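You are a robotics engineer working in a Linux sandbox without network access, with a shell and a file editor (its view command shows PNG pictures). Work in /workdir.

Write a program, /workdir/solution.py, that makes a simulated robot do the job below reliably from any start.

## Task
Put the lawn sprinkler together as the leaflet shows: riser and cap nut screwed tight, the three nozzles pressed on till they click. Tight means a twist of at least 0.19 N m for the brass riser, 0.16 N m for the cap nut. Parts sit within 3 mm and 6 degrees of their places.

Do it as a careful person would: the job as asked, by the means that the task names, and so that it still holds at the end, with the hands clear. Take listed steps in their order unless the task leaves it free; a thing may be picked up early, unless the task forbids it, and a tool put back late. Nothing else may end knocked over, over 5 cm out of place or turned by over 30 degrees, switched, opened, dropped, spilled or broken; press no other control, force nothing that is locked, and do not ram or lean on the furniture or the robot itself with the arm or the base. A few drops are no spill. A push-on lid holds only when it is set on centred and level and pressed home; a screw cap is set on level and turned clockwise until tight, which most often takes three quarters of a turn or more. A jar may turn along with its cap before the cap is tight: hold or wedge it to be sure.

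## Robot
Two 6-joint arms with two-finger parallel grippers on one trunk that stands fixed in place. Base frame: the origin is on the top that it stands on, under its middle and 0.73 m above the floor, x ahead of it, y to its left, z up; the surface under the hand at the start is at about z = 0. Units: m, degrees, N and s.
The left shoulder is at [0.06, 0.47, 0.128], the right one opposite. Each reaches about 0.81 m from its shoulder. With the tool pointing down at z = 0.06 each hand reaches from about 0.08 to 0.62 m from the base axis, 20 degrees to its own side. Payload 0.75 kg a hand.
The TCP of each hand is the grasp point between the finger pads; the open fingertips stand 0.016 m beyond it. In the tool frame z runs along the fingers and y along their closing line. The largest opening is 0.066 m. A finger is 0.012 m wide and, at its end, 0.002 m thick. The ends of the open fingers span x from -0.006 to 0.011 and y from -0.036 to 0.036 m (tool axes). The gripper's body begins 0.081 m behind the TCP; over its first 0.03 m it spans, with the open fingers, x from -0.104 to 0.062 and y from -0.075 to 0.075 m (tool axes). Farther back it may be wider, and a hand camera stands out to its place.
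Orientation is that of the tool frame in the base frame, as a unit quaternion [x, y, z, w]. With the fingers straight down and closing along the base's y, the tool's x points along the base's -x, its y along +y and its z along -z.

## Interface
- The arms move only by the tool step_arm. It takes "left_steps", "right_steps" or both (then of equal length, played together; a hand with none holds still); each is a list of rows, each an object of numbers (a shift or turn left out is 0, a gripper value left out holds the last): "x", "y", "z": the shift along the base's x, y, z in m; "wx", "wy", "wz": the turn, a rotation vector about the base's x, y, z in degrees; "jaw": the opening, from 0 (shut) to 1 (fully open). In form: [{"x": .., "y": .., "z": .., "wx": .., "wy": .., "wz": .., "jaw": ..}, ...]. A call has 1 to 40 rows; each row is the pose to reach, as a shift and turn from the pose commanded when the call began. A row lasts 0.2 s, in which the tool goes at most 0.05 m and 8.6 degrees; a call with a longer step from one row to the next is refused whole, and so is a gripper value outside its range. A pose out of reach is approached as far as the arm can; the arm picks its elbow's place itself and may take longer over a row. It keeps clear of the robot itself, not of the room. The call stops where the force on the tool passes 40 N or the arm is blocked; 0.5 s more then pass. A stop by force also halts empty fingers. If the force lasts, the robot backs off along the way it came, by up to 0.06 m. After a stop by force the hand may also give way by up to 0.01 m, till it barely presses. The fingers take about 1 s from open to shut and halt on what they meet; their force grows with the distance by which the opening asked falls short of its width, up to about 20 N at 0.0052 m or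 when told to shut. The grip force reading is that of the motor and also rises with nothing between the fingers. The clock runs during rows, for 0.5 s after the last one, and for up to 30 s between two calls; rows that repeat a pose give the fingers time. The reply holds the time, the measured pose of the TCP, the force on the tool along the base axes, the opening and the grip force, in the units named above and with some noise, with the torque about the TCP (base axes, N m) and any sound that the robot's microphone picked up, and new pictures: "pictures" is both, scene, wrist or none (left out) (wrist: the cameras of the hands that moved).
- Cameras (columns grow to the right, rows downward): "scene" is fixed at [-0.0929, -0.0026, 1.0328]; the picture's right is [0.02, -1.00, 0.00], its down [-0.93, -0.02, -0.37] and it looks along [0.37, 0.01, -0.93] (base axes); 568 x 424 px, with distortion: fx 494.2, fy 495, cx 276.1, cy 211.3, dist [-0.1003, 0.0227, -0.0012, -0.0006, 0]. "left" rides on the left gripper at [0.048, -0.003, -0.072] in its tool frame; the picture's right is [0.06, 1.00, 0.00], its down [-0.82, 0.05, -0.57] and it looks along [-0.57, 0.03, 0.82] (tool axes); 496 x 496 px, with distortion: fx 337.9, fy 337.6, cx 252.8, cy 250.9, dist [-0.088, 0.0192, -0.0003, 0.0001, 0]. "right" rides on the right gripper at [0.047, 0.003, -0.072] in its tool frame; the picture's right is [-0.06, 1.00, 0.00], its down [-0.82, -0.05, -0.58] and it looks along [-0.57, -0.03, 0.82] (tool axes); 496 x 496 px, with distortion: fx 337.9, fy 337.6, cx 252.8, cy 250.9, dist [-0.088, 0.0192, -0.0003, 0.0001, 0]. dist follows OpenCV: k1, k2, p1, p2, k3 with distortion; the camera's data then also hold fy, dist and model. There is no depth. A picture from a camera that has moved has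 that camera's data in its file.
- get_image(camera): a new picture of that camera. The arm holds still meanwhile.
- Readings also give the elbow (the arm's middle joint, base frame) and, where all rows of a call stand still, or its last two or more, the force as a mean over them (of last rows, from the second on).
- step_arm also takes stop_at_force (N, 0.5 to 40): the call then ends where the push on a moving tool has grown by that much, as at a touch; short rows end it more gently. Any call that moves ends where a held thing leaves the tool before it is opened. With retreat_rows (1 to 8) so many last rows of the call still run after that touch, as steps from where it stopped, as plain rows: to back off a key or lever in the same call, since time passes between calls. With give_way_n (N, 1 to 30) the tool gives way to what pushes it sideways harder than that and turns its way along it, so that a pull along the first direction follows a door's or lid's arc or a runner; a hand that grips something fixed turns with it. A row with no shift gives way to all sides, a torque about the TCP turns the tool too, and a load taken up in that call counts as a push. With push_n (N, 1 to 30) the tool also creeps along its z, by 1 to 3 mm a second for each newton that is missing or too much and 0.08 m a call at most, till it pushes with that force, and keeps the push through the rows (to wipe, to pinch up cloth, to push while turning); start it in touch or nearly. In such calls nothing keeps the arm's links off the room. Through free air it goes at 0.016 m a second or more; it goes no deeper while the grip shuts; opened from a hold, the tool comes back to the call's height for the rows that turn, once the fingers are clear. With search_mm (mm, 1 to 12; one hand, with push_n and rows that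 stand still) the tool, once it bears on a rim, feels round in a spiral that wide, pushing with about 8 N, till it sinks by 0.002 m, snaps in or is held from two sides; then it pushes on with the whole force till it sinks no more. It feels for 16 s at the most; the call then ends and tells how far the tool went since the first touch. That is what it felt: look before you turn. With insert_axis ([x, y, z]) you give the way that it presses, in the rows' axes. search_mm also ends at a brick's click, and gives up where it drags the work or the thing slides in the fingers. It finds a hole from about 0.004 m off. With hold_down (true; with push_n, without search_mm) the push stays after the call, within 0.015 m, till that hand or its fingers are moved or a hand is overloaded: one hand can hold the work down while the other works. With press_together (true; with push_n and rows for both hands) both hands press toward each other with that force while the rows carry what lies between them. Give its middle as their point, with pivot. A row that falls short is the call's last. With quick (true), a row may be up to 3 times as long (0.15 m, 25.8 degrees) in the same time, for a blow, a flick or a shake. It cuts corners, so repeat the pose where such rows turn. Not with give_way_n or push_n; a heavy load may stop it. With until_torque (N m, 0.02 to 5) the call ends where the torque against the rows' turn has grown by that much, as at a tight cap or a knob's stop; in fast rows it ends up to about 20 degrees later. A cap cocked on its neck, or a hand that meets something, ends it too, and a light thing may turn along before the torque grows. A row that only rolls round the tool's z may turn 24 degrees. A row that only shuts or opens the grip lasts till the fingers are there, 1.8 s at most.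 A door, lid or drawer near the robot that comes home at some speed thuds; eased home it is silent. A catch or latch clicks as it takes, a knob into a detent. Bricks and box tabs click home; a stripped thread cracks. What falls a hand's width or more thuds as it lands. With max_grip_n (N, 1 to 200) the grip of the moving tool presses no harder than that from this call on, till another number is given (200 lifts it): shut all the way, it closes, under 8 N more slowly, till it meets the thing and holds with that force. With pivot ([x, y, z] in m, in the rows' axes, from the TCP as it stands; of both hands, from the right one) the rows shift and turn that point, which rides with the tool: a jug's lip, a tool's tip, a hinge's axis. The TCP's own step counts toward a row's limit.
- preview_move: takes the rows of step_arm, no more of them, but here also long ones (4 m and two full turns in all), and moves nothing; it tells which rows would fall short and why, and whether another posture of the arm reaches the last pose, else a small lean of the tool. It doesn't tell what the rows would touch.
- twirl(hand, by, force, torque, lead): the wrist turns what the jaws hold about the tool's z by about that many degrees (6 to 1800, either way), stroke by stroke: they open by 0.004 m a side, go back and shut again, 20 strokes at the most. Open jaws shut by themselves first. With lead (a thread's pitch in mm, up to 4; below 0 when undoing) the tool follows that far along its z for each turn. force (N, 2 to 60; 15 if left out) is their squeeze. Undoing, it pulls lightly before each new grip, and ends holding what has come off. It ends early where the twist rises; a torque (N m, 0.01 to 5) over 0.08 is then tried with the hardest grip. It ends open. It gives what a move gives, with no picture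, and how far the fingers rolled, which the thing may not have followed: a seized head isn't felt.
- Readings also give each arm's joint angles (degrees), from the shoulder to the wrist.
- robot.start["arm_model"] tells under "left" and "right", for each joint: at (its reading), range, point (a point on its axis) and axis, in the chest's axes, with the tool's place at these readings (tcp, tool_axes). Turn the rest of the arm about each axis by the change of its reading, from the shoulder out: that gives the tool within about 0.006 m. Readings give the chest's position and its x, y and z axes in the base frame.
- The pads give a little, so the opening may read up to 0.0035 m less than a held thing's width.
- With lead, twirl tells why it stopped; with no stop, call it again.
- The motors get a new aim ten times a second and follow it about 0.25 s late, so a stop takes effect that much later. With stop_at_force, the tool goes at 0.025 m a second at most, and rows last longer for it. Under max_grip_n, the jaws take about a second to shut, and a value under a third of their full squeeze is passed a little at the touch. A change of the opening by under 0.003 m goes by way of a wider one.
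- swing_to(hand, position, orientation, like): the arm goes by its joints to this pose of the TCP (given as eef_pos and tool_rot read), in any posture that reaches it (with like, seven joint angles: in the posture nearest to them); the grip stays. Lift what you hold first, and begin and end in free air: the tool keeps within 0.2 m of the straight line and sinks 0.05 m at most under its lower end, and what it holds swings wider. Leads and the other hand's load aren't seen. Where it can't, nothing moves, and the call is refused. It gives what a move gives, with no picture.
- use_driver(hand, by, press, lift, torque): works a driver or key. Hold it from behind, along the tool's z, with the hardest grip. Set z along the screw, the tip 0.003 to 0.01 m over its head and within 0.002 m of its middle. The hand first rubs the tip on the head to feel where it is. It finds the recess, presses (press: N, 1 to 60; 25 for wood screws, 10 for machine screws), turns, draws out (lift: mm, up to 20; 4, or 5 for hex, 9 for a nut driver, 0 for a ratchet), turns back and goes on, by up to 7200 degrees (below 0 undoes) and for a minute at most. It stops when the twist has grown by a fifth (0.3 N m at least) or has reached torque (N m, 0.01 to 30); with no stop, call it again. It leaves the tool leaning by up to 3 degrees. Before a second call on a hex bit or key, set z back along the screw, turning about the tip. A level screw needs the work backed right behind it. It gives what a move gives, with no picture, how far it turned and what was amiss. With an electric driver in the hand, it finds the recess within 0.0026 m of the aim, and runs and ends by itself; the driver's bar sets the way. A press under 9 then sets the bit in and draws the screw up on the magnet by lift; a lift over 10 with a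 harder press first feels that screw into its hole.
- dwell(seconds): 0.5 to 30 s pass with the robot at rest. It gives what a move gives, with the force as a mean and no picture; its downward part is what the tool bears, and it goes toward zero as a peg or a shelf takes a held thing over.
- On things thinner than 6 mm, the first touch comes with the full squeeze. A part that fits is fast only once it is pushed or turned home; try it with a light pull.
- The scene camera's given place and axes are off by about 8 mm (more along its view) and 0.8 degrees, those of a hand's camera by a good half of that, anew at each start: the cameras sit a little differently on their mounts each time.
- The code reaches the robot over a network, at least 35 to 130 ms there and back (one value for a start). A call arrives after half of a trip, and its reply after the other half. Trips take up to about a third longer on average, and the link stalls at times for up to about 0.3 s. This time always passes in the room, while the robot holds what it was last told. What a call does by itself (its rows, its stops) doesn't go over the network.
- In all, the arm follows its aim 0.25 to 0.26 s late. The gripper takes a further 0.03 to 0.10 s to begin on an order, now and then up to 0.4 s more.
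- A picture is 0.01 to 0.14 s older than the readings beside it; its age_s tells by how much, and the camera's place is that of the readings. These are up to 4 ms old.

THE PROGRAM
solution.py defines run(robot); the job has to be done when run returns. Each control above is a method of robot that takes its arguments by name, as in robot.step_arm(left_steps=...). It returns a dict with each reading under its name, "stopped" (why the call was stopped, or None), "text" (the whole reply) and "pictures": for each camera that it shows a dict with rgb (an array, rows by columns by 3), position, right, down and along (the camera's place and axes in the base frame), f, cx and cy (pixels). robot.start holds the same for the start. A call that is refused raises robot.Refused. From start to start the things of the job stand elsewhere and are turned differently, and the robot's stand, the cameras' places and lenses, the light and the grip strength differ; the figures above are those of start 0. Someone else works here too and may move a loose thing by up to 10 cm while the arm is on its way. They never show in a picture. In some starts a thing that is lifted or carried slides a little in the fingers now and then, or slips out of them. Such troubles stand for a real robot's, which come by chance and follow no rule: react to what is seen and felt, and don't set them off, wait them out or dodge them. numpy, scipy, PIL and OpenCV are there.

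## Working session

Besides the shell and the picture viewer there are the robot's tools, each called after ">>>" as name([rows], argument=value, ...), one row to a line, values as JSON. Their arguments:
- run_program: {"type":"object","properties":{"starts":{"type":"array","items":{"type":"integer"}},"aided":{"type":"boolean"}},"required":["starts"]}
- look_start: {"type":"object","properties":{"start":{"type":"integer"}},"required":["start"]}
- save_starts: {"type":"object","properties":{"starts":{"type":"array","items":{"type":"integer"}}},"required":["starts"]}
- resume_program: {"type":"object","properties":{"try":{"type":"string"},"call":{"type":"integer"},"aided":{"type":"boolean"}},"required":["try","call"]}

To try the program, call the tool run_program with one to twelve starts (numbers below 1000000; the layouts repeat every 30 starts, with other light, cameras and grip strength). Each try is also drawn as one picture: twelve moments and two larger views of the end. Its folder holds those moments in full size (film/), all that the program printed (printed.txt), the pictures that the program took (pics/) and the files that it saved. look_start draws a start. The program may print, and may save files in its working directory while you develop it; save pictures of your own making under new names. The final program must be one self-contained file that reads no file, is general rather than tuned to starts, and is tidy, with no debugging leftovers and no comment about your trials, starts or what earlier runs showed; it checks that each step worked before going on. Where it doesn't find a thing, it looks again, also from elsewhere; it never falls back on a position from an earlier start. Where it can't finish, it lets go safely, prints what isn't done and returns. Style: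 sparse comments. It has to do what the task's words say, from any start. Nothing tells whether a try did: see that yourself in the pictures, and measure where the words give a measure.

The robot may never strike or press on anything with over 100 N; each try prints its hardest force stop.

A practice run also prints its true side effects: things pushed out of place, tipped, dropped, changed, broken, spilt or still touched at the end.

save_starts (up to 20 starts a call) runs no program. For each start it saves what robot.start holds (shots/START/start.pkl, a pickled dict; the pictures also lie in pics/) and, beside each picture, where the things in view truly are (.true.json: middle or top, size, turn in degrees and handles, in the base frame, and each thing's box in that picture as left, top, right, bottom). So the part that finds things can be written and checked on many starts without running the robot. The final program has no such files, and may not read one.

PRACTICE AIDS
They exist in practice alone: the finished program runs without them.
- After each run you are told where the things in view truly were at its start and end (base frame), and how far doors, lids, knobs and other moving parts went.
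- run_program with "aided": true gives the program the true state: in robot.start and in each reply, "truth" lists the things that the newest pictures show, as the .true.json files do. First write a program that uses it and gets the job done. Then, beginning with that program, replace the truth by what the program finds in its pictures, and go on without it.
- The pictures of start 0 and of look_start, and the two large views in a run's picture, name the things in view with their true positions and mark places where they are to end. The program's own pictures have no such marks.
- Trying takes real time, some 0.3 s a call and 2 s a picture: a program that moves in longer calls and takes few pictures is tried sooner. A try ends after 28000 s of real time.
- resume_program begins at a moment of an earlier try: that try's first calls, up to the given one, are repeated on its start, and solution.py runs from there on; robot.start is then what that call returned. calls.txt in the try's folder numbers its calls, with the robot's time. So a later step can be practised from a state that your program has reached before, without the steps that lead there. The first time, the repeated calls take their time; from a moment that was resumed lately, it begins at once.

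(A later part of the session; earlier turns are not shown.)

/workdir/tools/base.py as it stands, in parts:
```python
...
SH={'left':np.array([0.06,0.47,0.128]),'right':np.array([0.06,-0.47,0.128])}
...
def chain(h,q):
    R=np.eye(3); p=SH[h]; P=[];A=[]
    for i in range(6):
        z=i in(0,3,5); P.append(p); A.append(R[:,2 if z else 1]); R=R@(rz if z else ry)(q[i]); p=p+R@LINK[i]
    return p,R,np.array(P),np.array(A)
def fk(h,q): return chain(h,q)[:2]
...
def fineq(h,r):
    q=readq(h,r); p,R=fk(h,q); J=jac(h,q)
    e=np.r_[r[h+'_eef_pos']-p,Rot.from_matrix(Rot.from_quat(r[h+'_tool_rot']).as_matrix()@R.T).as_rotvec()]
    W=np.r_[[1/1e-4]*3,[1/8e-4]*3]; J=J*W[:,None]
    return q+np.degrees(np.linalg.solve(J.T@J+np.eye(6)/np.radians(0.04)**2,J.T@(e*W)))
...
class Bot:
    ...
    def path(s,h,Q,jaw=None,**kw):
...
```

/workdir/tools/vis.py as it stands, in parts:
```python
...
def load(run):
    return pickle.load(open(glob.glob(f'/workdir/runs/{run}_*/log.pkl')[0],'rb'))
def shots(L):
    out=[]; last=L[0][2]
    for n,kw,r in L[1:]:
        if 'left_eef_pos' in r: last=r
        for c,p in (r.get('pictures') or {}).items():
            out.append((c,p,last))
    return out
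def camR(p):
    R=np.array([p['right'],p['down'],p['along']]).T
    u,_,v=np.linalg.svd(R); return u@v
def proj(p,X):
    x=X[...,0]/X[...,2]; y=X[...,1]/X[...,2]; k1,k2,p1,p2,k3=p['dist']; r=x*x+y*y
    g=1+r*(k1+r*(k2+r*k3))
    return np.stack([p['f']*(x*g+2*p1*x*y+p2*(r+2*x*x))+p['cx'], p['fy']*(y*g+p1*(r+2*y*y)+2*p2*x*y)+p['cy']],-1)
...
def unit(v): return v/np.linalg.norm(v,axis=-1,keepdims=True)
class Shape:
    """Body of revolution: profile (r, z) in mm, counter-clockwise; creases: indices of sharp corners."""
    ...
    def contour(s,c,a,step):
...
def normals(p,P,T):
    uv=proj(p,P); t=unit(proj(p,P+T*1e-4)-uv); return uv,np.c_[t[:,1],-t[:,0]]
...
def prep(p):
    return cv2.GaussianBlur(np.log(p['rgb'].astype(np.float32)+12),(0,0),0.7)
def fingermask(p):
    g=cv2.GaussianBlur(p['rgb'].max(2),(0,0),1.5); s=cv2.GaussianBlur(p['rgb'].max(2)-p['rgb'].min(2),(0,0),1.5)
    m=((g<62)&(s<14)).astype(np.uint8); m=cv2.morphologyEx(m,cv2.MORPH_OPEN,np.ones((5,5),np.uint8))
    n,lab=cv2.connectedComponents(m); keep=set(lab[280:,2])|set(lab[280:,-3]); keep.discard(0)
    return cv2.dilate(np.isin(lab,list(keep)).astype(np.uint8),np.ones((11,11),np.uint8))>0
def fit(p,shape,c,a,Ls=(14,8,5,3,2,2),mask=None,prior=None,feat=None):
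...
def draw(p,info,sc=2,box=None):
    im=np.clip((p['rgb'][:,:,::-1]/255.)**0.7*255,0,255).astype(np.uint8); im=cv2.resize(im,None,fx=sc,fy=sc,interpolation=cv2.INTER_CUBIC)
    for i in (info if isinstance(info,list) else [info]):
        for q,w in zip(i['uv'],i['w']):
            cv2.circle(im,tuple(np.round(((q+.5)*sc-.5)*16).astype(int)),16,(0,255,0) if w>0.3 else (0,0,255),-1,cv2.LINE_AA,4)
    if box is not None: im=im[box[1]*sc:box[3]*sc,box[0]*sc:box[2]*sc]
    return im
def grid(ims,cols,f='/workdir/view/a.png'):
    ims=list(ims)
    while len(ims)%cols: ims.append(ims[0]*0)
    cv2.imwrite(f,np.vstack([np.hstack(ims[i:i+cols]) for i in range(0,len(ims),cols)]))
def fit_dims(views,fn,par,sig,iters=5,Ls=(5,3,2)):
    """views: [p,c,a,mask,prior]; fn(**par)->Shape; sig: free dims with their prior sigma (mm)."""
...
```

>>> run_program(starts=[0,7,9,2], aided=true)

```text
start 0: the program ran to its end; ended at 70 s after 71 calls; force stops 0; side effects: none; picture: runs/008_start0/film.png
truly, at the start (base frame, m): grit screen middle [0.236, -0.08, 0.026], turned 121.0 degrees; bearing bush middle [0.352, -0.125, 0.018], turned 152.0 degrees; three-arm rotor middle [0.32, 0.347, 0.024], turned 44.0 degrees; brass riser middle [0.203, -0.244, 0.046], turned -98.0 degrees; cap nut middle [0.457, -0.284, 0.023], turned 177.0 degrees; arm nozzle middle [0.365, -0.244, 0.024], turned 70.0 degrees; arm nozzle middle [0.409, -0.347, 0.012], turned -146.0 degrees; arm nozzle middle [0.249, -0.147, 0.024], turned -169.0 degrees; sprinkler foot middle [0.384, 0.03, 0.034], turned -90.0 degrees; grey work board middle [0.365, 0.03, 0.006], turned -90.0 degrees; leaflet middle [0.621, 0.044, 0.133], turned -91.0 degrees; washing basket middle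 [0.325, -0.53, 0.043], turned -90.0 degrees; blue t-shirt middle [0.333, -0.553, 0.048], its own corners (two of the hem, then the upper outer ends) [[0.427, -0.544, 0.008], [0.323, -0.572, 0.006], [0.414, -0.424, 0.016], [0.402, -0.612, 0.005]], the middle of its top edge [0.223, -0.52, 0.009], 12% lying open
truly, at the end (base frame, m): grit screen middle [0.236, -0.08, 0.026], turned 121.0 degrees; bearing bush middle [0.352, -0.125, 0.018], turned 152.0 degrees; three-arm rotor middle [0.32, 0.347, 0.024], turned 44.0 degrees; brass riser middle [0.203, -0.244, 0.046], turned -98.0 degrees; cap nut middle [0.457, -0.284, 0.023], turned 177.0 degrees; arm nozzle middle [0.365, -0.244, 0.024], turned 70.0 degrees; arm nozzle middle [0.409, -0.347, 0.012], turned -146.0 degrees; arm nozzle middle [0.249, -0.147, 0.024], turned -169.0 degrees; blue t-shirt middle [0.333, -0.553, 0.048], its own corners (two of the hem, then the upper outer ends) [[0.427, -0.544, 0.008], [0.323, -0.572, 0.006], [0.414, -0.424, 0.016], [0.402, -0.612, 0.005]], the middle of its top edge [0.223, -0.52, 0.009], 12% lying open; washing basket middle [0.325, -0.53, 0.043], turned -90.0 degrees
left None [-60.5 -11.  106.6   0.9  80.4 -11.9] [ 0.67 -0.66 -0.45 -0.77  0.9   0.83]
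left None [-66.2 -13.1 120.    5.7  61.  -24.5] [-0.39 -0.9   0.14  0.25  0.    0.25]
left None [-49.3  -1.4 103.9  -1.3  73.2  16.9] [ 0.2   0.36 -0.24 -0.98  0.43  1.02]
left None [-51.9   3.4 101.5  -0.8  71.1  10.8] [-0.02  0.1   0.12 -0.39 -0.04  0.29]
left None [-52.   11.2  93.4  -0.2  74.7  13.5] [ 0.15 -0.07  0.56 -0.1  -0.08  0.78]
left None [-57.2  30.9  62.2  -3.2  83.2 -83.3] [-0.52  2.16 -2.89  1.51  2.78 -0.65]
left None [-74.6  13.2  92.1  23.1  63.1 -74.5] [-0.58  1.07 -0.42 -0.13  0.04  0.08]
left None [-66.9  18.1  67.1   2.5  86.4 -57.8] [-0.14  1.18 -0.73  0.02  0.57 -0.42]
left None [-55.9  20.1  63.9  -1.1  89.1 -56.3] [ 0.12  1.57 -1.8  -0.09  1.13  0.19]
left None [-72.7  14.9  88.2  16.   74.4 -53.6] [-0.02  0.42 -0.14 -0.49  0.13  0.76]
left None [-68.8  36.7  48.8  15.2  96.2 -50.1] [ 0.03  1.42 -1.58 -0.11  0.99  0.65]
left None [-46.1  13.9  87.8 -17.2  65.6  66.2] [ 0.66  1.08 -1.02 -0.83  1.27  0.78]
left None [-40.   20.8  70.6 -16.8  87.8  68.5] [ 0.23  0.76 -0.49 -0.35  0.65  0.12]
left None [-55.6  44.5  23.9  14.4 115.4  89.4] [ 0.    3.28 -5.96 -0.56  3.05  1.62]
0.033
0.0
right None [62.8  0.6 92.2 -0.4 85.  10.8] [-0.15  0.17  0.28  0.52  0.07 -0.59]
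right None [ 58.1  -5.5 111.9   0.3  60.5  -1.4] [-0.48 -0.27  0.33  0.58 -0.   -1.05]
right None [ 64.4   3.6 101.3  -2.7  66.2  16.4] [ 0.03  0.42  0.89  0.14 -0.22 -0.2 ]
right None [ 54.3  10.9  92.9   1.6  70.  -14.6] [-0.45  0.3   0.14  0.64  0.1  -0.42]
right None [58.  20.2 80.2  0.  78.8 -2.9] [-0.2   0.35  0.07  0.46  0.14 -0.35]
right None [  53.7   45.1   30.3    3.7   99.  -114.9] [-0.77  5.32 -8.62  1.67  5.75  0.02]
right None [ 54.7   4.4  93.9  -1.   59.6 -29. ] [ 0.03  1.1  -0.19  0.01 -0.17  0.02]
right None [ 65.8  18.3  82.  -11.9  64.4   8.7] [ 0.16  1.09 -0.44 -0.47  0.56  0.54]
right None [62.3  8.3 87.6  1.4 65.3 24.5] [ 0.22  0.74 -0.36 -1.    0.99  1.17]
right None [58.8 25.1 72.8  6.  68.2 27.3] [ 0.06  0.89 -0.7  -0.04  0.81  0.83]
right None [67.8 19.7 68.5 -5.4 89.4 44.4] [ 0.39  0.43 -0.87 -0.07  0.6   0.51]
right None [53.2 28.6 55.2 10.3 86.6 51.7] [ 0.11  1.27 -1.55 -0.89  0.94  1.22]
right None [59.1 30.3 51.8 -1.7 88.5 70.2] [ 0.58  1.3  -1.34 -0.06  0.49  0.39]
right None [61.3 47.1 32.7  2.2 98.4 91.5] [ 0.61  0.82 -0.73 -0.71  0.24  0.74]
0.033
0.0

start 7: the program ran to its end; ended at 71 s after 71 calls; force stops 0; side effects: none; picture: runs/008_start7/film.png
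truly, at the start (base frame, m): grit screen middle [0.209, -0.272, 0.014], turned 144.0 degrees; bearing bush middle [0.246, -0.08, 0.018], turned -175.0 degrees; three-arm rotor middle [0.342, 0.236, 0.024], turned 4.0 degrees; brass riser middle [0.35, -0.336, 0.052], turned -170.0 degrees; cap nut middle [0.283, -0.185, 0.023], turned 23.0 degrees; arm nozzle middle [0.42, -0.292, 0.024], turned -79.0 degrees; arm nozzle middle [0.24, -0.121, 0.024], turned -57.0 degrees; arm nozzle middle [0.353, -0.443, 0.012], turned -39.0 degrees; sprinkler foot middle [0.384, -0.07, 0.034], turned -90.0 degrees; grey work board middle [0.365, -0.07, 0.006], turned -90.0 degrees; leaflet middle [0.629, -0.053, 0.133], turned -90.0 degrees; washing basket middle [0.325, -0.63, 0.043], turned -90.0 degrees; blue t-shirt middle [0.333, -0.653, 0.048], its own corners (two of the hem, then the upper outer ends) [[0.427, -0.644, 0.008], [0.323, -0.672, 0.006], [0.414, -0.524, 0.016], [0.402, -0.712, 0.005]], the middle of its top edge [0.223, -0.62, 0.009], 12% lying open; grease tin middle [0.67, -0.49, 0.031], turned -90.0 degrees
truly, at the end (base frame, m): grit screen middle [0.209, -0.272, 0.014], turned 144.0 degrees; bearing bush middle [0.246, -0.08, 0.018], turned -175.0 degrees; three-arm rotor middle [0.342, 0.236, 0.024], turned 4.0 degrees; brass riser middle [0.35, -0.336, 0.052], turned -170.0 degrees; cap nut middle [0.283, -0.185, 0.023], turned 23.0 degrees; arm nozzle middle [0.42, -0.292, 0.024], turned -79.0 degrees; arm nozzle middle [0.24, -0.121, 0.024], turned -57.0 degrees; arm nozzle middle [0.353, -0.443, 0.012], turned -39.0 degrees; washing basket middle [0.325, -0.63, 0.043], turned -90.0 degrees; blue t-shirt middle [0.333, -0.653, 0.048], its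 own corners (two of the hem, then the upper outer ends) [[0.427, -0.644, 0.008], [0.323, -0.672, 0.006], [0.414, -0.524, 0.016], [0.402, -0.712, 0.005]], the middle of its top edge [0.223, -0.62, 0.009], 12% lying open; sprinkler foot middle [0.384, -0.07, 0.034], turned -90.0 degrees; grey work board middle [0.365, -0.07, 0.006], turned -90.0 degrees
left None [-64.6   4.9  88.4   0.8  82.7 -10.7] [ 0.52 -0.42 -0.04 -0.73  0.49  1.18]
left None [-68.9   2.2 103.    5.   62.4 -21.5] [-0.12 -0.94  0.29 -0.05  0.15  0.39]
left None [-55.8  14.3  83.2  -1.2  78.1  15.6] [ 0.18  0.27 -0.22 -0.87  0.51  0.21]
left None [-57.8  19.3  79.4  -0.7  77.4  10. ] [-0.07  0.29 -0.13 -0.41  0.19  0.11]
left None [-57.8  28.   67.8  -0.2  83.5  12.9] [ 0.02  0.29  0.05 -0.14  0.29  0.32]
left None [ -74.9   33.5   48.4   18.9   88.3 -103.6] [-0.47  2.49 -3.33  1.2   3.2   0.34]
left None [-82.1  12.5  90.5  17.7  55.9 -72.2] [-0.19  1.11  0.13  0.23 -0.5  -0.02]
left None [-70.1  29.6  65.8  10.6  69.3 -71.3] [ 0.15  0.91 -0.18 -0.06  0.14  0.01]
left None [-76.6  29.2  67.1  21.   70.2 -67.6] [-0.38  0.62  0.23 -0.05 -0.21  0.14]
left None [-75.1  31.8  61.3  15.4  83.2 -48.1] [ 0.12  0.73 -0.63 -0.66  0.06  0.72]
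left None [-80.1  19.7  83.8  26.4  68.4 -47.3] [ 0.06  0.2  -0.4  -0.93  0.01  0.5 ]
left None [-56.2  33.3  49.9   0.6  90.9  31.7] [ 0.78  1.74 -2.25 -1.4   1.59  0.5 ]
left None [-47.6  45.9  27.3 -17.3 104.5  60.9] [ 0.4   5.9  -9.49 -0.85  5.1  -1.63]
left None [-52.9  31.5  60.1 -15.8  74.8  61.6] [ 0.21  1.32  0.51 -0.76 -0.12  1.  ]
0.033
0.0
right None [ 60.6 -14.1 108.1  -0.7  84.   18. ] [-0.39  0.37  0.19  0.05 -0.24 -0.45]
right None [ 50.6 -22.3 129.2   1.1  58.7  -4.2] [-0.54 -1.07  0.49  0.89  0.29 -0.84]
right None [ 61.7 -12.4 120.7  -4.3  61.3  21.7] [ 0.18  0.04  0.48 -0.11 -0.06 -0.04]
right None [ 51.8  -2.2 107.9   0.2  71.   -2.8] [-0.15  0.28  0.09  0.53  0.04 -0.22]
right None [ 55.6   5.7 100.6  -0.   73.5  11.7] [ 0.35  0.08  0.34 -0.23 -0.17  0.28]
right None [  59.5   12.6   81.5  -10.9   69.  -104.4] [-0.37  2.17 -2.67  1.28  2.27 -1.36]
right None [ 53.9  16.1  83.5  -2.9  70.3 -96.4] [-0.11  1.88 -0.73  0.15  0.13 -0.48]
right None [ 39.6  10.4  81.3  14.7  83.1 -59.4] [-0.11  1.19 -0.57  0.29  0.27  0.03]
right None [ 47.3  32.1  44.2   4.7 115.  -12.4] [ 0.39  1.4  -1.17 -0.6   0.75  0.16]
right None [ 49.8  -1.1 112.2   5.2  45.  -10.2] [ 0.63 -0.06 -0.1  -0.97  0.48  1.48]
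right None [ 75.9   0.9 109.1 -27.4  61.5  69.4] [ 0.6   1.1  -0.83 -0.69  1.13  0.13]
right None [60.6 26.9 56.7  2.4 99.7 89.2] [ 0.37  2.36 -2.67 -1.09  2.19  0.28]
right None [ 65.4  29.1  63.4 -10.9  88.3  99.9] [ 0.16  0.23 -0.96  0.24  0.52  0.09]
right None [ 71.4  23.6  72.3 -16.   85.9 100.4] [ 0.31  1.56  0.17 -0.03 -0.35  0.28]
0.033
0.0

start 9: the program ran to its end; ended at 70 s after 71 calls; force stops 0; side effects: none; picture: runs/008_start9/film.png
truly, at the start (base frame, m): grit screen middle [0.198, 0.043, 0.014], turned 102.0 degrees; bearing bush middle [0.555, -0.195, 0.006], turned 41.0 degrees; three-arm rotor middle [0.287, 0.39, 0.024], turned -151.0 degrees; brass riser middle [0.376, -0.032, 0.052], turned 10.0 degrees; cap nut middle [0.502, -0.133, 0.023], turned 151.0 degrees; arm nozzle middle [0.429, -0.022, 0.024], turned 170.0 degrees; arm nozzle middle [0.207, -0.019, 0.012], turned -7.0 degrees; arm nozzle middle [0.326, -0.101, 0.024], turned -66.0 degrees; sprinkler foot middle [0.384, 0.13, 0.034], turned -90.0 degrees; grey work board middle [0.365, 0.13, 0.006], turned -90.0 degrees; leaflet middle [0.63, 0.135, 0.133], turned -89.0 degrees
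truly, at the end (base frame, m): grit screen middle [0.198, 0.043, 0.014], turned 102.0 degrees; bearing bush middle [0.555, -0.195, 0.006], turned 41.0 degrees; three-arm rotor middle [0.287, 0.39, 0.024], turned -151.0 degrees; brass riser middle [0.376, -0.032, 0.052], turned 10.0 degrees; cap nut middle [0.502, -0.133, 0.023], turned 151.0 degrees; arm nozzle middle [0.429, -0.022, 0.024], turned 170.0 degrees; arm nozzle middle [0.207, -0.019, 0.012], turned -7.0 degrees; arm nozzle middle [0.326, -0.101, 0.024], turned -66.0 degrees; blue t-shirt middle [0.333, -0.452, 0.048], its own corners (two of the hem, then the upper outer ends) [[0.427, -0.444, 0.008], [0.323, -0.471, 0.006], [0.414, -0.323, 0.016], [0.402, -0.512, 0.005]], the middle of its top edge [0.223, -0.42, 0.009], 12% lying open; washing basket middle [0.325, -0.43, 0.043], turned -90.0 degrees; sprinkler foot middle [0.384, 0.13, 0.034], turned -90.0 degrees; grey work board middle [0.365, 0.13, 0.006], turned -90.0 degrees
left None [-55.2 -25.9 119.6   1.   82.3 -13.8] [ 0.07 -0.71 -0.32  0.1   0.19  0.29]
left None [-63.3 -28.4 132.6   6.5  64.1 -28.7] [ 0.17 -1.28  0.06 -0.    0.63  0.23]
left None [-40.4 -15.9 119.1  -1.5  72.5  18.7] [ 0.32  0.36 -0.35 -1.03  0.24  0.69]
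left None [-43.9 -10.9 117.8  -0.8  69.2  11.7] [ 0.14  0.42 -0.31 -0.5  -0.02  0.24]
left None [-44.1  -2.9 111.5  -0.2  70.7  14.3] [ 0.17  0.02 -0.05 -0.2   0.21  0.57]
left None [ -69.3   43.    33.1    9.3  110.9 -113.4] [-0.47  4.26 -6.31  1.44  4.66  1.15]
left None [-50.4  14.6  87.8  -3.2  73.8 -83.1] [-0.35  1.17  0.04  0.42 -0.34 -0.4 ]
left None [-71.8   0.  109.5  24.8  60.9 -80.8] [ 0.36 -0.29  0.18 -0.58 -0.55  1.25]
left None [-56.1  31.5  56.7   7.3 102.5 -69.7] [ 0.04  0.97 -0.34  0.14  0.01  0.25]
left None [-64.   18.6  78.4  15.1  85.7 -55.3] [-0.14  0.37 -0.06 -0.14 -0.52  0.53]
left None [-36.9  -0.2 106.5 -18.4  61.8  69.9] [ 0.27  0.71 -1.14 -0.67  2.06  0.31]
left None [-29.8   5.7  91.9 -16.9  82.7  73.2] [ 0.44  1.47 -0.75 -0.66  0.28  0.35]
left None [-48.4  18.9  67.6  13.1  97.8  84.8] [ 0.27  1.62 -1.16 -0.46  0.71  0.69]
left None [-28.7  16.6  84.3 -24.5  79.1  93. ] [ 0.15  1.02 -0.7   0.21  0.44 -0.03]
0.0331
0.0
right None [ 58.4   7.5  91.1   2.2  70.5 -11.6] [ 0.06  2.13 -1.52  0.28  1.16 -0.01]
right None [60.4 12.4 87.4  1.4 69.3 -7.3] [ 0.2   1.99 -1.32 -0.3   0.36  0.42]
right None [66.2 16.8 85.3 -2.  65.9  9.5] [ 0.12  2.2  -1.68 -0.17  0.04  0.18]
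right None [68.3 27.4 68.9 -2.6 76.2 19.2] [ 0.24  2.44 -1.94 -0.61  0.94  0.3 ]
right None [64.1 41.7 43.9 -0.1 93.7  5.5] [ 0.04  2.99 -2.51 -0.35  1.07  0.05]
right None [ 51.8  43.7  31.1  10.1  94.5 -66. ] [ 0.01  1.82 -1.27 -0.2  -0.12  0.12]
right None [ 58.7  42.3  36.4   0.4  93.4 -32. ] [ 0.64  0.72 -1.23 -0.98  0.88  0.15]
right None [ 55.5  28.1  63.1  16.5  67.1 -31.6] [ 0.29 -0.02 -0.11 -1.23  0.4   1.44]
right None [ 62.7  46.7  34.7  -6.7  83.5 -27.9] [ 0.4   0.32 -0.43  0.26  0.25  0.14]
right None [ 59.7  38.9  47.4   6.1  68.1 -27.1] [ 0.18  0.5  -0.53 -0.44  0.18  0.67]
right None [66.5 27.8 61.2 -0.3 74.2  8.9] [ 0.47  0.29 -0.77 -0.82  1.16  0.67]
right None [60.7 30.2 55.7  8.6 82.  24.5] [ 0.55  0.84 -1.19 -1.21  0.99  1.44]
right None [65.7 23.2 64.9  7.3 77.6 24.6] [ 0.22  0.48 -0.8   0.59  0.85  0.32]
right None [62.9 40.4 38.4  8.9 88.6 40.4] [ 0.09  0.52 -0.04 -0.3   0.09  0.47]
0.0331
0.0

start 2: the program ran to its end; ended at 74 s after 71 calls; force stops 0; side effects: none; picture: runs/008_start2/film.png
truly, at the start (base frame, m): grit screen middle [0.209, -0.268, 0.014], turned -145.0 degrees; bearing bush middle [0.293, -0.178, 0.018], turned -179.0 degrees; three-arm rotor middle [0.281, 0.19, 0.024], turned 136.0 degrees; brass riser middle [0.202, -0.046, 0.046], turned -16.0 degrees; cap nut middle [0.233, -0.39, 0.011], turned -7.0 degrees; arm nozzle middle [0.359, -0.396, 0.012], turned 69.0 degrees; arm nozzle middle [0.435, -0.177, 0.024], turned -43.0 degrees; arm nozzle middle [0.492, -0.26, 0.024], turned -55.0 degrees; sprinkler foot middle [0.384, -0.02, 0.034], turned -90.0 degrees; grey work board middle [0.365, -0.02, 0.006], turned -90.0 degrees; leaflet middle [0.633, -0.019, 0.133], turned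 -90.0 degrees; washing basket middle [0.325, -0.58, 0.043], turned -90.0 degrees; blue t-shirt middle [0.333, -0.603, 0.048], its own corners (two of the hem, then the upper outer ends) [[0.427, -0.594, 0.008], [0.323, -0.622, 0.006], [0.414, -0.474, 0.016], [0.402, -0.662, 0.005]], the middle of its top edge [0.223, -0.57, 0.009], 12% lying open
truly, at the end (base frame, m): grit screen middle [0.209, -0.268, 0.014], turned -145.0 degrees; bearing bush middle [0.293, -0.178, 0.018], turned -179.0 degrees; three-arm rotor middle [0.281, 0.19, 0.024], turned 136.0 degrees; brass riser middle [0.163, -0.085, 0.04], turned -23.0 degrees; cap nut middle [0.233, -0.39, 0.011], turned -7.0 degrees; arm nozzle middle [0.359, -0.396, 0.012], turned 69.0 degrees; arm nozzle middle [0.435, -0.177, 0.024], turned -43.0 degrees; arm nozzle middle [0.492, -0.26, 0.024], turned -55.0 degrees; washing basket middle [0.325, -0.58, 0.043], turned -90.0 degrees; blue t-shirt middle [0.333, -0.603, 0.048], its own corners (two of the hem, then the upper outer ends) [[0.427, -0.594, 0.008], [0.323, -0.622, 0.006], [0.414, -0.474, 0.016], [0.402, -0.662, 0.005]], the middle of its top edge [0.223, -0.57, 0.009], 12% lying open; sprinkler foot middle [0.384, -0.02, 0.034], turned -90.0 degrees; grey work board middle [0.365, -0.02, 0.006], turned -90.0 degrees
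left None [-62.7  -3.2  98.2   0.8  80.9 -11.3] [ 0.8  -0.78 -0.2  -0.8   0.92  0.99]
left None [-67.6  -5.5 112.1   5.3  61.1 -22.9] [ 0.37 -1.24  0.17 -0.53  0.28  1.25]
left None [-52.8   6.2  94.4  -1.3  75.   16.2] [ 0.42  0.39 -0.55 -1.02  0.26  0.31]
left None [-55.1  11.   91.4  -0.7  73.6  10.4] [ 0.07  0.12  0.05 -0.54 -0.56  0.05]
left None [-55.1  19.1  81.9  -0.2  78.3  13.2] [ 0.18 -0.08  0.5  -0.09 -0.42  0.2 ]
left None [ -73.8   22.7   66.2   19.3   82.1 -107.2] [-0.56  2.27 -3.21  1.55  3.54  0.24]
left None [-59.9  43.1  40.8  -3.1  92.4 -83.6] [ 0.1   2.06 -1.61  0.5   1.05  0.12]
left None [-75.7  20.6  80.9  22.1  65.9 -71.2] [-0.45  1.95 -1.53 -0.41  0.88  0.58]
left None [-68.8  28.4  50.9   2.3  92.3 -56.5] [ 0.15  0.67 -0.18 -0.01 -0.26  0.36]
left None [-58.7  31.3  45.7  -1.1  96.1 -56.4] [ 0.27  0.1   0.07  0.16  0.64 -0.35]
left None [-74.   22.7  76.3  15.7  77.9 -51. ] [-0.3  -0.36  0.62 -0.26 -0.12  0.78]
left None [-79.7  12.2  94.8  27.3  66.  -51. ] [-0.04 -0.63  0.39 -0.75 -0.14  0.79]
left None [-49.7  22.   75.6 -16.5  69.2  64.1] [ 0.71  1.49 -1.9  -1.28  2.37  0.34]
left None [-44.1  30.4  55.  -16.8  93.1  65.5] [ 0.32  1.56 -1.67 -0.52  0.76 -0.1 ]
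0.0331
0.0
right None [ 59.6 -15.4 115.4  -1.3  70.7   7.7] [0.37 0.48 0.45 0.07 0.31 0.07]
right None [ 44.8 -10.5 116.4   5.4  63.1 -25.4] [-0.23  0.28  0.84  1.05  0.22 -0.76]
right None [ 56.3  -6.6 115.   -0.3  60.1   1.2] [ 0.01  0.36 -0.    0.08  0.12 -0.22]
right None [ 54.8   3.9 101.5   0.3  69.8  -3.5] [-0.09  0.46  0.5   0.32 -0.06 -0.23]
right None [59.2 13.1 90.6 -0.1 75.9 14.2] [ 0.2   0.92 -0.34 -0.26 -0.02  0.26]
right None [  48.1   43.5   39.8   13.2   98.2 -122.5] [-0.45  2.88 -3.54  1.12  3.03 -0.12]
right None [ 38.3  11.2  92.1  20.1  63.8 -63.6] [-0.17  1.12  0.18  0.51 -0.27  0.18]
right None [ 40.5   3.8  99.   21.   61.8 -41.9] [ 0.08  0.39 -0.07  0.17 -0.36  0.18]
right None [ 61.5  27.3  59.2 -10.6 100.9 -11.4] [ 0.46  0.51  0.23 -0.68 -0.41  0.26]
right None [ 58.5  -0.1 108.3  -6.1  48.6  -0.9] [-0.05 -0.15  0.21 -0.65  0.35  0.65]
right None [55.3 12.4 90.7  3.8 64.5 11.9] [-0.01  0.68  0.01 -0.52  0.06  0.6 ]
right None [65.8 26.1 67.5 -7.4 89.2 37.8] [ 0.57  0.94 -0.67 -0.24  0.55  0.83]
right None [ 72.1  38.8  42.6 -14.1  96.4  85.3] [ 0.49  1.97 -2.22 -0.88  1.77  0.43]
right None [ 75.4  24.6  71.2 -25.1  80.7 118.1] [ 0.39  1.56 -0.72 -0.57  0.77  0.69]
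0.0331
0.0
```

```bash
cd /workdir; ls runs; cat runs/*8_start7/printed.txt | sed 's/  */ /g'
```

```text
002_start1
004_start0
005_start0
006_start0
007_start0
007_start7
007_start9
008_start0
008_start2
008_start7
008_start9
left None [-64.6 4.9 88.4 0.8 82.7 -10.7] [ 0.52 -0.42 -0.04 -0.73 0.49 1.18]
left None [-68.9 2.2 103. 5. 62.4 -21.5] [-0.12 -0.94 0.29 -0.05 0.15 0.39]
left None [-55.8 14.3 83.2 -1.2 78.1 15.6] [ 0.18 0.27 -0.22 -0.87 0.51 0.21]
left None [-57.8 19.3 79.4 -0.7 77.4 10. ] [-0.07 0.29 -0.13 -0.41 0.19 0.11]
left None [-57.8 28. 67.8 -0.2 83.5 12.9] [ 0.02 0.29 0.05 -0.14 0.29 0.32]
left None [ -74.9 33.5 48.4 18.9 88.3 -103.6] [-0.47 2.49 -3.33 1.2 3.2 0.34]
left None [-82.1 12.5 90.5 17.7 55.9 -72.2] [-0.19 1.11 0.13 0.23 -0.5 -0.02]
left None [-70.1 29.6 65.8 10.6 69.3 -71.3] [ 0.15 0.91 -0.18 -0.06 0.14 0.01]
left None [-76.6 29.2 67.1 21. 70.2 -67.6] [-0.38 0.62 0.23 -0.05 -0.21 0.14]
left None [-75.1 31.8 61.3 15.4 83.2 -48.1] [ 0.12 0.73 -0.63 -0.66 0.06 0.72]
left None [-80.1 19.7 83.8 26.4 68.4 -47.3] [ 0.06 0.2 -0.4 -0.93 0.01 0.5 ]
left None [-56.2 33.3 49.9 0.6 90.9 31.7] [ 0.78 1.74 -2.25 -1.4 1.59 0.5 ]
left None [-47.6 45.9 27.3 -17.3 104.5 60.9] [ 0.4 5.9 -9.49 -0.85 5.1 -1.63]
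left None [-52.9 31.5 60.1 -15.8 74.8 61.6] [ 0.21 1.32 0.51 -0.76 -0.12 1. ]
0.033
0.0
right None [ 60.6 -14.1 108.1 -0.7 84. 18. ] [-0.39 0.37 0.19 0.05 -0.24 -0.45]
right None [ 50.6 -22.3 129.2 1.1 58.7 -4.2] [-0.54 -1.07 0.49 0.89 0.29 -0.84]
right None [ 61.7 -12.4 120.7 -4.3 61.3 21.7] [ 0.18 0.04 0.48 -0.11 -0.06 -0.04]
right None [ 51.8 -2.2 107.9 0.2 71. -2.8] [-0.15 0.28 0.09 0.53 0.04 -0.22]
right None [ 55.6 5.7 100.6 -0. 73.5 11.7] [ 0.35 0.08 0.34 -0.23 -0.17 0.28]
right None [ 59.5 12.6 81.5 -10.9 69. -104.4] [-0.37 2.17 -2.67 1.28 2.27 -1.36]
right None [ 53.9 16.1 83.5 -2.9 70.3 -96.4] [-0.11 1.88 -0.73 0.15 0.13 -0.48]
right None [ 39.6 10.4 81.3 14.7 83.1 -59.4] [-0.11 1.19 -0.57 0.29 0.27 0.03]
right None [ 47.3 32.1 44.2 4.7 115. -12.4] [ 0.39 1.4 -1.17 -0.6 0.75 0.16]
right None [ 49.8 -1.1 112.2 5.2 45. -10.2] [ 0.63 -0.06 -0.1 -0.97 0.48 1.48]
right None [ 75.9 0.9 109.1 -27.4 61.5 69.4] [ 0.6 1.1 -0.83 -0.69 1.13 0.13]
right None [60.6 26.9 56.7 2.4 99.7 89.2] [ 0.37 2.36 -2.67 -1.09 2.19 0.28]
right None [ 65.4 29.1 63.4 -10.9 88.3 99.9] [ 0.16 0.23 -0.96 0.24 0.52 0.09]
right None [ 71.4 23.6 72.3 -16. 85.9 100.4] [ 0.31 1.56 0.17 -0.03 -0.35 0.28]
0.033
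0.0
```

```bash
cd /workdir; cat >> tools/vis.py <<'E'
def loadrun(run,start): return pickle.load(open(glob.glob(f'/workdir/runs/{run}_start{start}/log.pkl')[0],'rb'))
def coarse(p,shape,c,a,prob,mask,Ls,prior):
    c0,a0=c.copy(),a.copy()
    for L in Ls:
        X,T,K,I=shape.contour(c,a,np.linalg.norm(c)/p['f']*6); X,T=X[K],T[K]
        uv,n=normals(p,X+c,T); ok=(uv>-L).all(1)&(uv<495+L).all(1); X,uv,n=X[ok],uv[ok],n[ok]
        n*=np.sign(((uv-proj(p,c+a*(X@a)[:,None]))*n).sum(1))[:,None]
        s=np.arange(-L-6,L+7.); q=(uv[:,None]+n[:,None]*s[:,None]).astype(np.float32)
        v=cv2.remap(np.where(mask,np.nan,prob).astype(np.float32),q,None,cv2.INTER_LINEAR,borderValue=np.nan)
        g=np.nan_to_num(sum(v[:,6-k:len(s)-6-k]-v[:,6+k:len(s)-6+k] for k in (1,2,4,6))/4); s=s[6:-6]
        j=np.argmax(g*np.exp(-.5*(s/L)**2),1); off=s[j]; w0=np.clip(g[np.arange(len(g)),j]*2-.5,0,1)
        u=unit(np.cross(a,[1,0,0.01])); v=np.cross(a,u); P=X+c
        J=np.stack([((proj(p,P+1e-5*d)-uv)*n).sum(1)/1e-5 for d in (*np.eye(3),np.cross(u,X),np.cross(v,X))],1)
        x=np.zeros(5); pr=np.array(prior); wv=np.cross(a,a0); x0=np.r_[c0-c,wv@u,wv@v]
        for k in range(6):
            r=off-J@x; w=w0/(1+(r/max(2,L*0.6**k))**2)**2/9
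            x=np.linalg.solve(J.T@(J*w[:,None])+np.diag(1/pr**2),J.T@(w*off)+x0/pr**2)
        c=c+x[:3]; a=Rot.from_rotvec(x[3]*u+x[4]*v).apply(a)
    return c,a
E
cat > /tmp/t.py <<'E'
import sys; sys.path.insert(0,'/workdir/tools')
from vis import *; from kin import *
def foot(R0=82,zr=5,rb=20.9,rh=10.4,top=43.7): return Shape([(0,0),(R0,0),(R0,zr),(rb,24),(rb,top),(rh,top),(rh,20),(0,20)],creases=(4,5),skip=(3,6))
F=foot(); D=[]; ims=[]; V=[]
for run,st,fy in (('008',0,.03),('008',7,-.07),('008',9,.13),('008',2,-.02),('005',0,.03)):
  for i,(cn,p,l) in enumerate(shots(loadrun(run,st))):
    if run=='005' and not (12<=i<=16 or i>=22): continue
    if l[cn+'_grip_width']<.06 or (run=='008' and i in(14,31)): continue
    R=camR(p); c=R.T@([0.365,fy,0.012]-p['position']); a=R.T@[0,0,1.]
    im=prep(p); prob=np.clip((im[...,1]-im[...,0]*.6-im[...,2]*.4-.08)/.15,0,1)
    m=fingermask(p)
    c,a=coarse(p,F,c,a,prob,m,(60,40,20,10),[.02,.02,.02,.06,.06])
    c,a,info=fit(p,F,c,a,(12,8,5,3,2,2),m)
    ok=info['w'][np.isin(info['I'],(4,5))].mean()
    D.append(dict(st=st,h=cn,q=fineq(cn,l),c=c,a=a,cov=info['cov'],ok=ok,fy=fy,p={k:v for k,v in p.items() if k!='rgb'},pos=l[cn+'_eef_pos'],rot=l[cn+'_tool_rot']))
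    V.append([p,c,a,m,None])
    if st in(7,9) and i%3==0: ims.append(cv2.resize(draw(p,info,1,(0,0,496,400)),None,fx=.6,fy=.6,interpolation=cv2.INTER_AREA))
print(np.array([d['ok'] for d in D]).round(2))
good=[i for i,d in enumerate(D) if d['ok']>.3]
par,infos=fit_dims([V[i] for i in good[::2]],foot,dict(R0=82,zr=5,rb=20.9,rh=10.4,top=43.7),dict(zr=2,rb=2,rh=2,top=2),4)
pickle.dump(D,open('/tmp/footobs.pkl','wb')); grid(ims[:18],6)
E
time timeout 500 python3 /tmp/t.py
```

```text
[0.61 0.5  0.49 0.52 0.59 0.57 0.33 0.64 0.56 0.45 0.61 0.51 0.57 0.65 0.53 0.55 0.51 0.4  0.44 0.61 0.44 0.5  0.52 0.45 0.53 0.65 0.54 0.46 0.47 0.34 0.39 0.4  0.37
 0.47 0.41 0.53 0.31 0.45 0.43 0.37 0.38 0.39 0.58 0.61 0.52 0.56 0.52 0.69 0.61 0.64 0.68 0.43 0.5  0.64 0.59 0.61 0.44 0.41 0.48 0.44 0.52 0.53 0.52 0.36 0.61 0.51
 0.52 0.54 0.5  0.53 0.53 0.5  0.54 0.46 0.47 0.56 0.55 0.5  0.59 0.5  0.52 0.6  0.56 0.57 0.55 0.42 0.42 0.4  0.44 0.52 0.46 0.35 0.5  0.42 0.38 0.41 0.45 0.41 0.48
 0.47 0.48 0.43 0.55 0.52 0.53 0.44 0.6  0.46 0.61 0.45 0.49 0.5  0.4  0.42 0.62 0.58 0.44 0.53 0.53 0.61 0.52 0.46 0.57 0.35 0.52]
{'zr': (4.47, 0.09), 'rb': (20.88, 0.01), 'rh': (10.25, 0.01), 'top': (43.51, 0.05)}
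real	0m8.852s
user	0m8.888s
sys	0m0.207s
```

View /workdir/view/a.png

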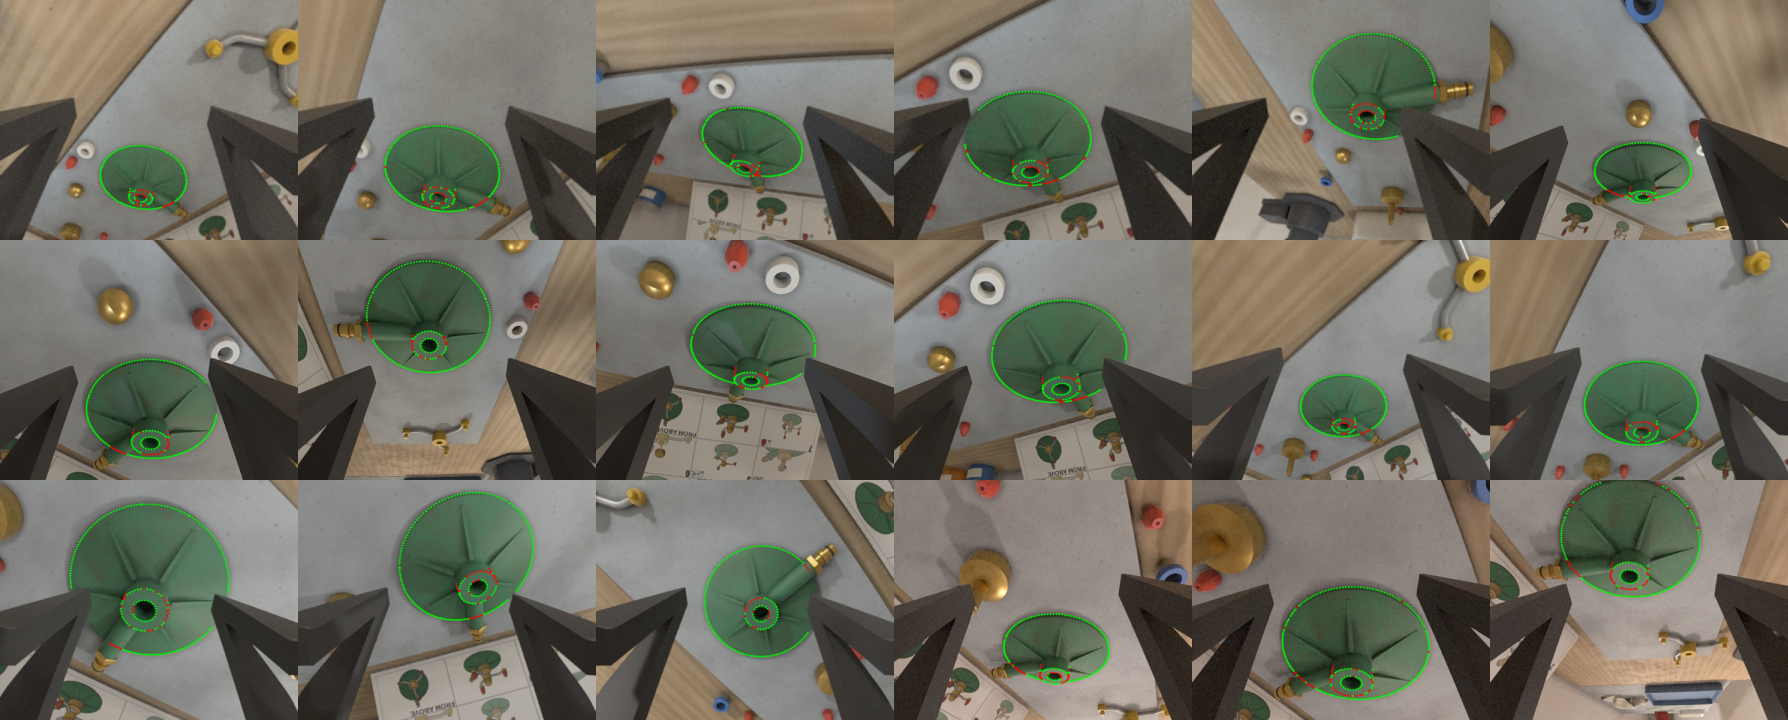

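```bash
cd /workdir; cat > /tmp/cal.py <<'E'
import sys; sys.path.insert(0,'/workdir/tools')
from vis import *; from kin import *
from scipy.optimize import least_squares
D=pickle.load(open('/tmp/footobs.pkl','rb'))
def mount(d):
    Rt=Rot.from_quat(d['rot']).as_matrix(); return Rt.T@(d['p']['position']-d['pos']),Rt.T@camR(d['p'])
for st in (0,7,9,2):
  for h in SH:
    M=[mount(d) for d in D if d['st']==st and d['h']==h]
    print(st,h,np.mean([m[0] for m in M],0)*1000,Rot.from_matrix([m[1] for m in M]).mean().as_rotvec(degrees=True), np.std([m[0] for m in M],0)*1000)
def grav(h,q):
    p,R,P,A=chain(h,q)
    com=[(1,(P[1]+P[2])/2+(P[2]-P[1])*.2,0.8),(2,(P[2]+P[3])/2,0.32),(3,(P[3]+P[4])/2,0.41),(4,(P[4]+P[5])/2,.12),(5,P[5]+R@[-0.01,0,0.0],0.6)]
    return np.array([sum(m*np.cross(c-P[j],[0,0,-9.81])@A[j] for k,c,m in com if k>=j) for j in range(6)])
def run(variant,show=True):
  tot=[]
  for st in (0,7,9,2):
    for h in SH:
      O=[d for d in D if d['st']==st and d['h']==h]; M=[mount(d) for d in O]
      t0=np.mean([m[0] for m in M],0); R0=Rot.from_matrix([m[1] for m in M]).mean().as_matrix(); G=[grav(h,d['q']) for d in O]
      def res(x):
        out=[]
        for d,g in zip(O,G):
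            q=d['q']+x[:6]+x[12:18]*g+x[18:24]*(d['q']-np.mean([o['q'] for o in O],0))/100
            p,R=fk(h,q); pc=p+R@(t0+x[6:9]/1000); Rc=R@R0@Rot.from_rotvec(x[9:12],degrees=True).as_matrix()
            a=Rc@d['a']; c=pc+Rc@(d['c']+d['a']*.02)-[0.365,d['fy'],0.032]-x[24:27]/1000
            out.append(np.r_[c*1000,np.degrees(a[:2])])
        return np.array(out)
      sig=np.r_[[3]*6,[5]*3,[.5]*3,np.array([0,1,1,1,3,0])*('g' in variant),[2*('s' in variant)]*6,[5*('b' in variant)]*3]+1e-6
      r=least_squares(lambda y:np.r_[(res(y*sig)/[.6,.6,.6,.25,.25]).ravel(),y],np.zeros(27)); x=r.x*sig; e=res(x); tot.append(e)
      if show: print(st,h[0],'off',x[:6].round(2),'cam',x[6:9].round(1),x[9:12].round(2),'flex',x[13:17].round(2),x[18:24].round(1) if 's' in variant else '','rms',e.std(0).round(2))
  print(variant,np.vstack(tot).std(0))
run('',False); run('g'); run('gs',False); run('gb',False)
print(grav('left',D[0]['q']),grav('left',D[4]['q']))
E
time timeout 500 python3 /tmp/cal.py | sed 's/  */ /g'
```

```text
0 left [ 47.6827 -3.7079 -72.0193] [-28.0063 -26.4521 83.6045] [0.9226 0.5586 1.1506]
0 right [ 48.1452 3.8278 -70.8643] [-26.8774 -28.5112 90.1946] [0.7476 0.617 0.2333]
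7 left [ 47.9227 -2.2193 -71.4878] [-28.1058 -26.4245 83.5463] [0.6749 0.3706 0.2456]
7 right [ 47.1043 2.3684 -70.8181] [-26.9185 -28.5019 90.1099] [0.648 0.5349 0.3559]
9 left [ 45.1972 -3.1835 -69.3602] [-28.0169 -26.485 83.6561] [0.834 0.5064 0.354 ]
9 right [ 48.6308 3.252 -71.1941] [-26.8378 -28.523 90.2765] [0.3232 0.5539 0.2089]
2 left [ 48.3169 -2.4088 -72.4443] [-28.0084 -26.4518 83.6684] [0.5445 0.8241 0.3389]
2 right [ 46.7222 3.501 -70.6061] [-26.8389 -28.5203 90.3072] [0.7595 0.7607 0.3058]
 [0.8394 1.1871 1.4011 0.2549 0.2452]
0 l off [ 0.08 1.29 13.97 1.72 2.59 -2.08] cam [-1.8 2.7 -7.8] [-0.24 0.06 -0.05] flex [-0.07 -4.44 -0.18 0.27] rms [1.37 1.92 2.16 0.35 0.36]
0 r off [ 1.48 0.38 0.47 -3.98 -1.37 -5.23] cam [-0.5 -1. -3.2] [0.11 0.47 0.16] flex [-0.02 -0.04 -0.99 0.12] rms [0.44 0.57 0.31 0.14 0.07]
7 l off [ 1.4 -0.54 0.77 -3.07 1.65 -1.37] cam [-2.4 4.8 -6.3] [ 0.17 -0.22 -0.25] flex [ 0.04 -0.24 -0.59 -0.27] rms [0.6 0.59 0.39 0.08 0.1 ]
7 r off [ 0.82 -0.26 0.49 -1.41 -0.81 -0.5 ] cam [ 5.1 5.5 -0.2] [ 0.17 -0.01 -0.08] flex [ 0.02 -0.09 -0.01 0.18] rms [0.25 0.3 0.23 0.08 0.11]
9 l off [-0.45 -0.51 -0.15 0.49 -0.88 3.1 ] cam [ 7.6 -0.4 -13.5] [0.14 0.41 0.39] flex [0.05 0.13 0.02 0.87] rms [0.6 0.29 0.46 0.09 0.11]
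9 r off [ 2.25 0.19 -0.92 -5.11 -1.49 1.14] cam [-8.6 0.1 3.2] [-0.21 -0.21 -0.12] flex [ 0.03 0.21 -0.42 -0.53] rms [0.21 0.22 0.25 0.1 0.09]
2 l off [-0.74 0.73 -1.37 2.94 1.59 -2.89] cam [-0.7 -0.9 1.7] [ 0.07 0.07 -0.04] flex [-0.03 0.07 -0.77 0.45] rms [0.57 0.59 0.69 0.12 0.18]
2 r off [ 1.57 0.05 1.64 -3.2 -1.78 0.37] cam [-2.7 -1.6 0.5] [-0.18 0.15 0.13] flex [ 0.02 -0.37 -0.35 -0.63] rms [0.41 0.63 0.76 0.18 0.15]
g [0.7145 0.9216 1.0032 0.194 0.193 ]
gs [0.5247 0.6714 0.9074 0.1518 0.1625]
gb [0.6293 0.8323 1.0114 0.1629 0.1706]
[ 0. 3.4947 3.5356 -0.0123 0.1077 -0.0008] [ 0. 5.6773 3.3806 0.0171 0.0609 -0.0002]
real	0m8.331s
user	0m8.056s
sys	0m0.092s
```

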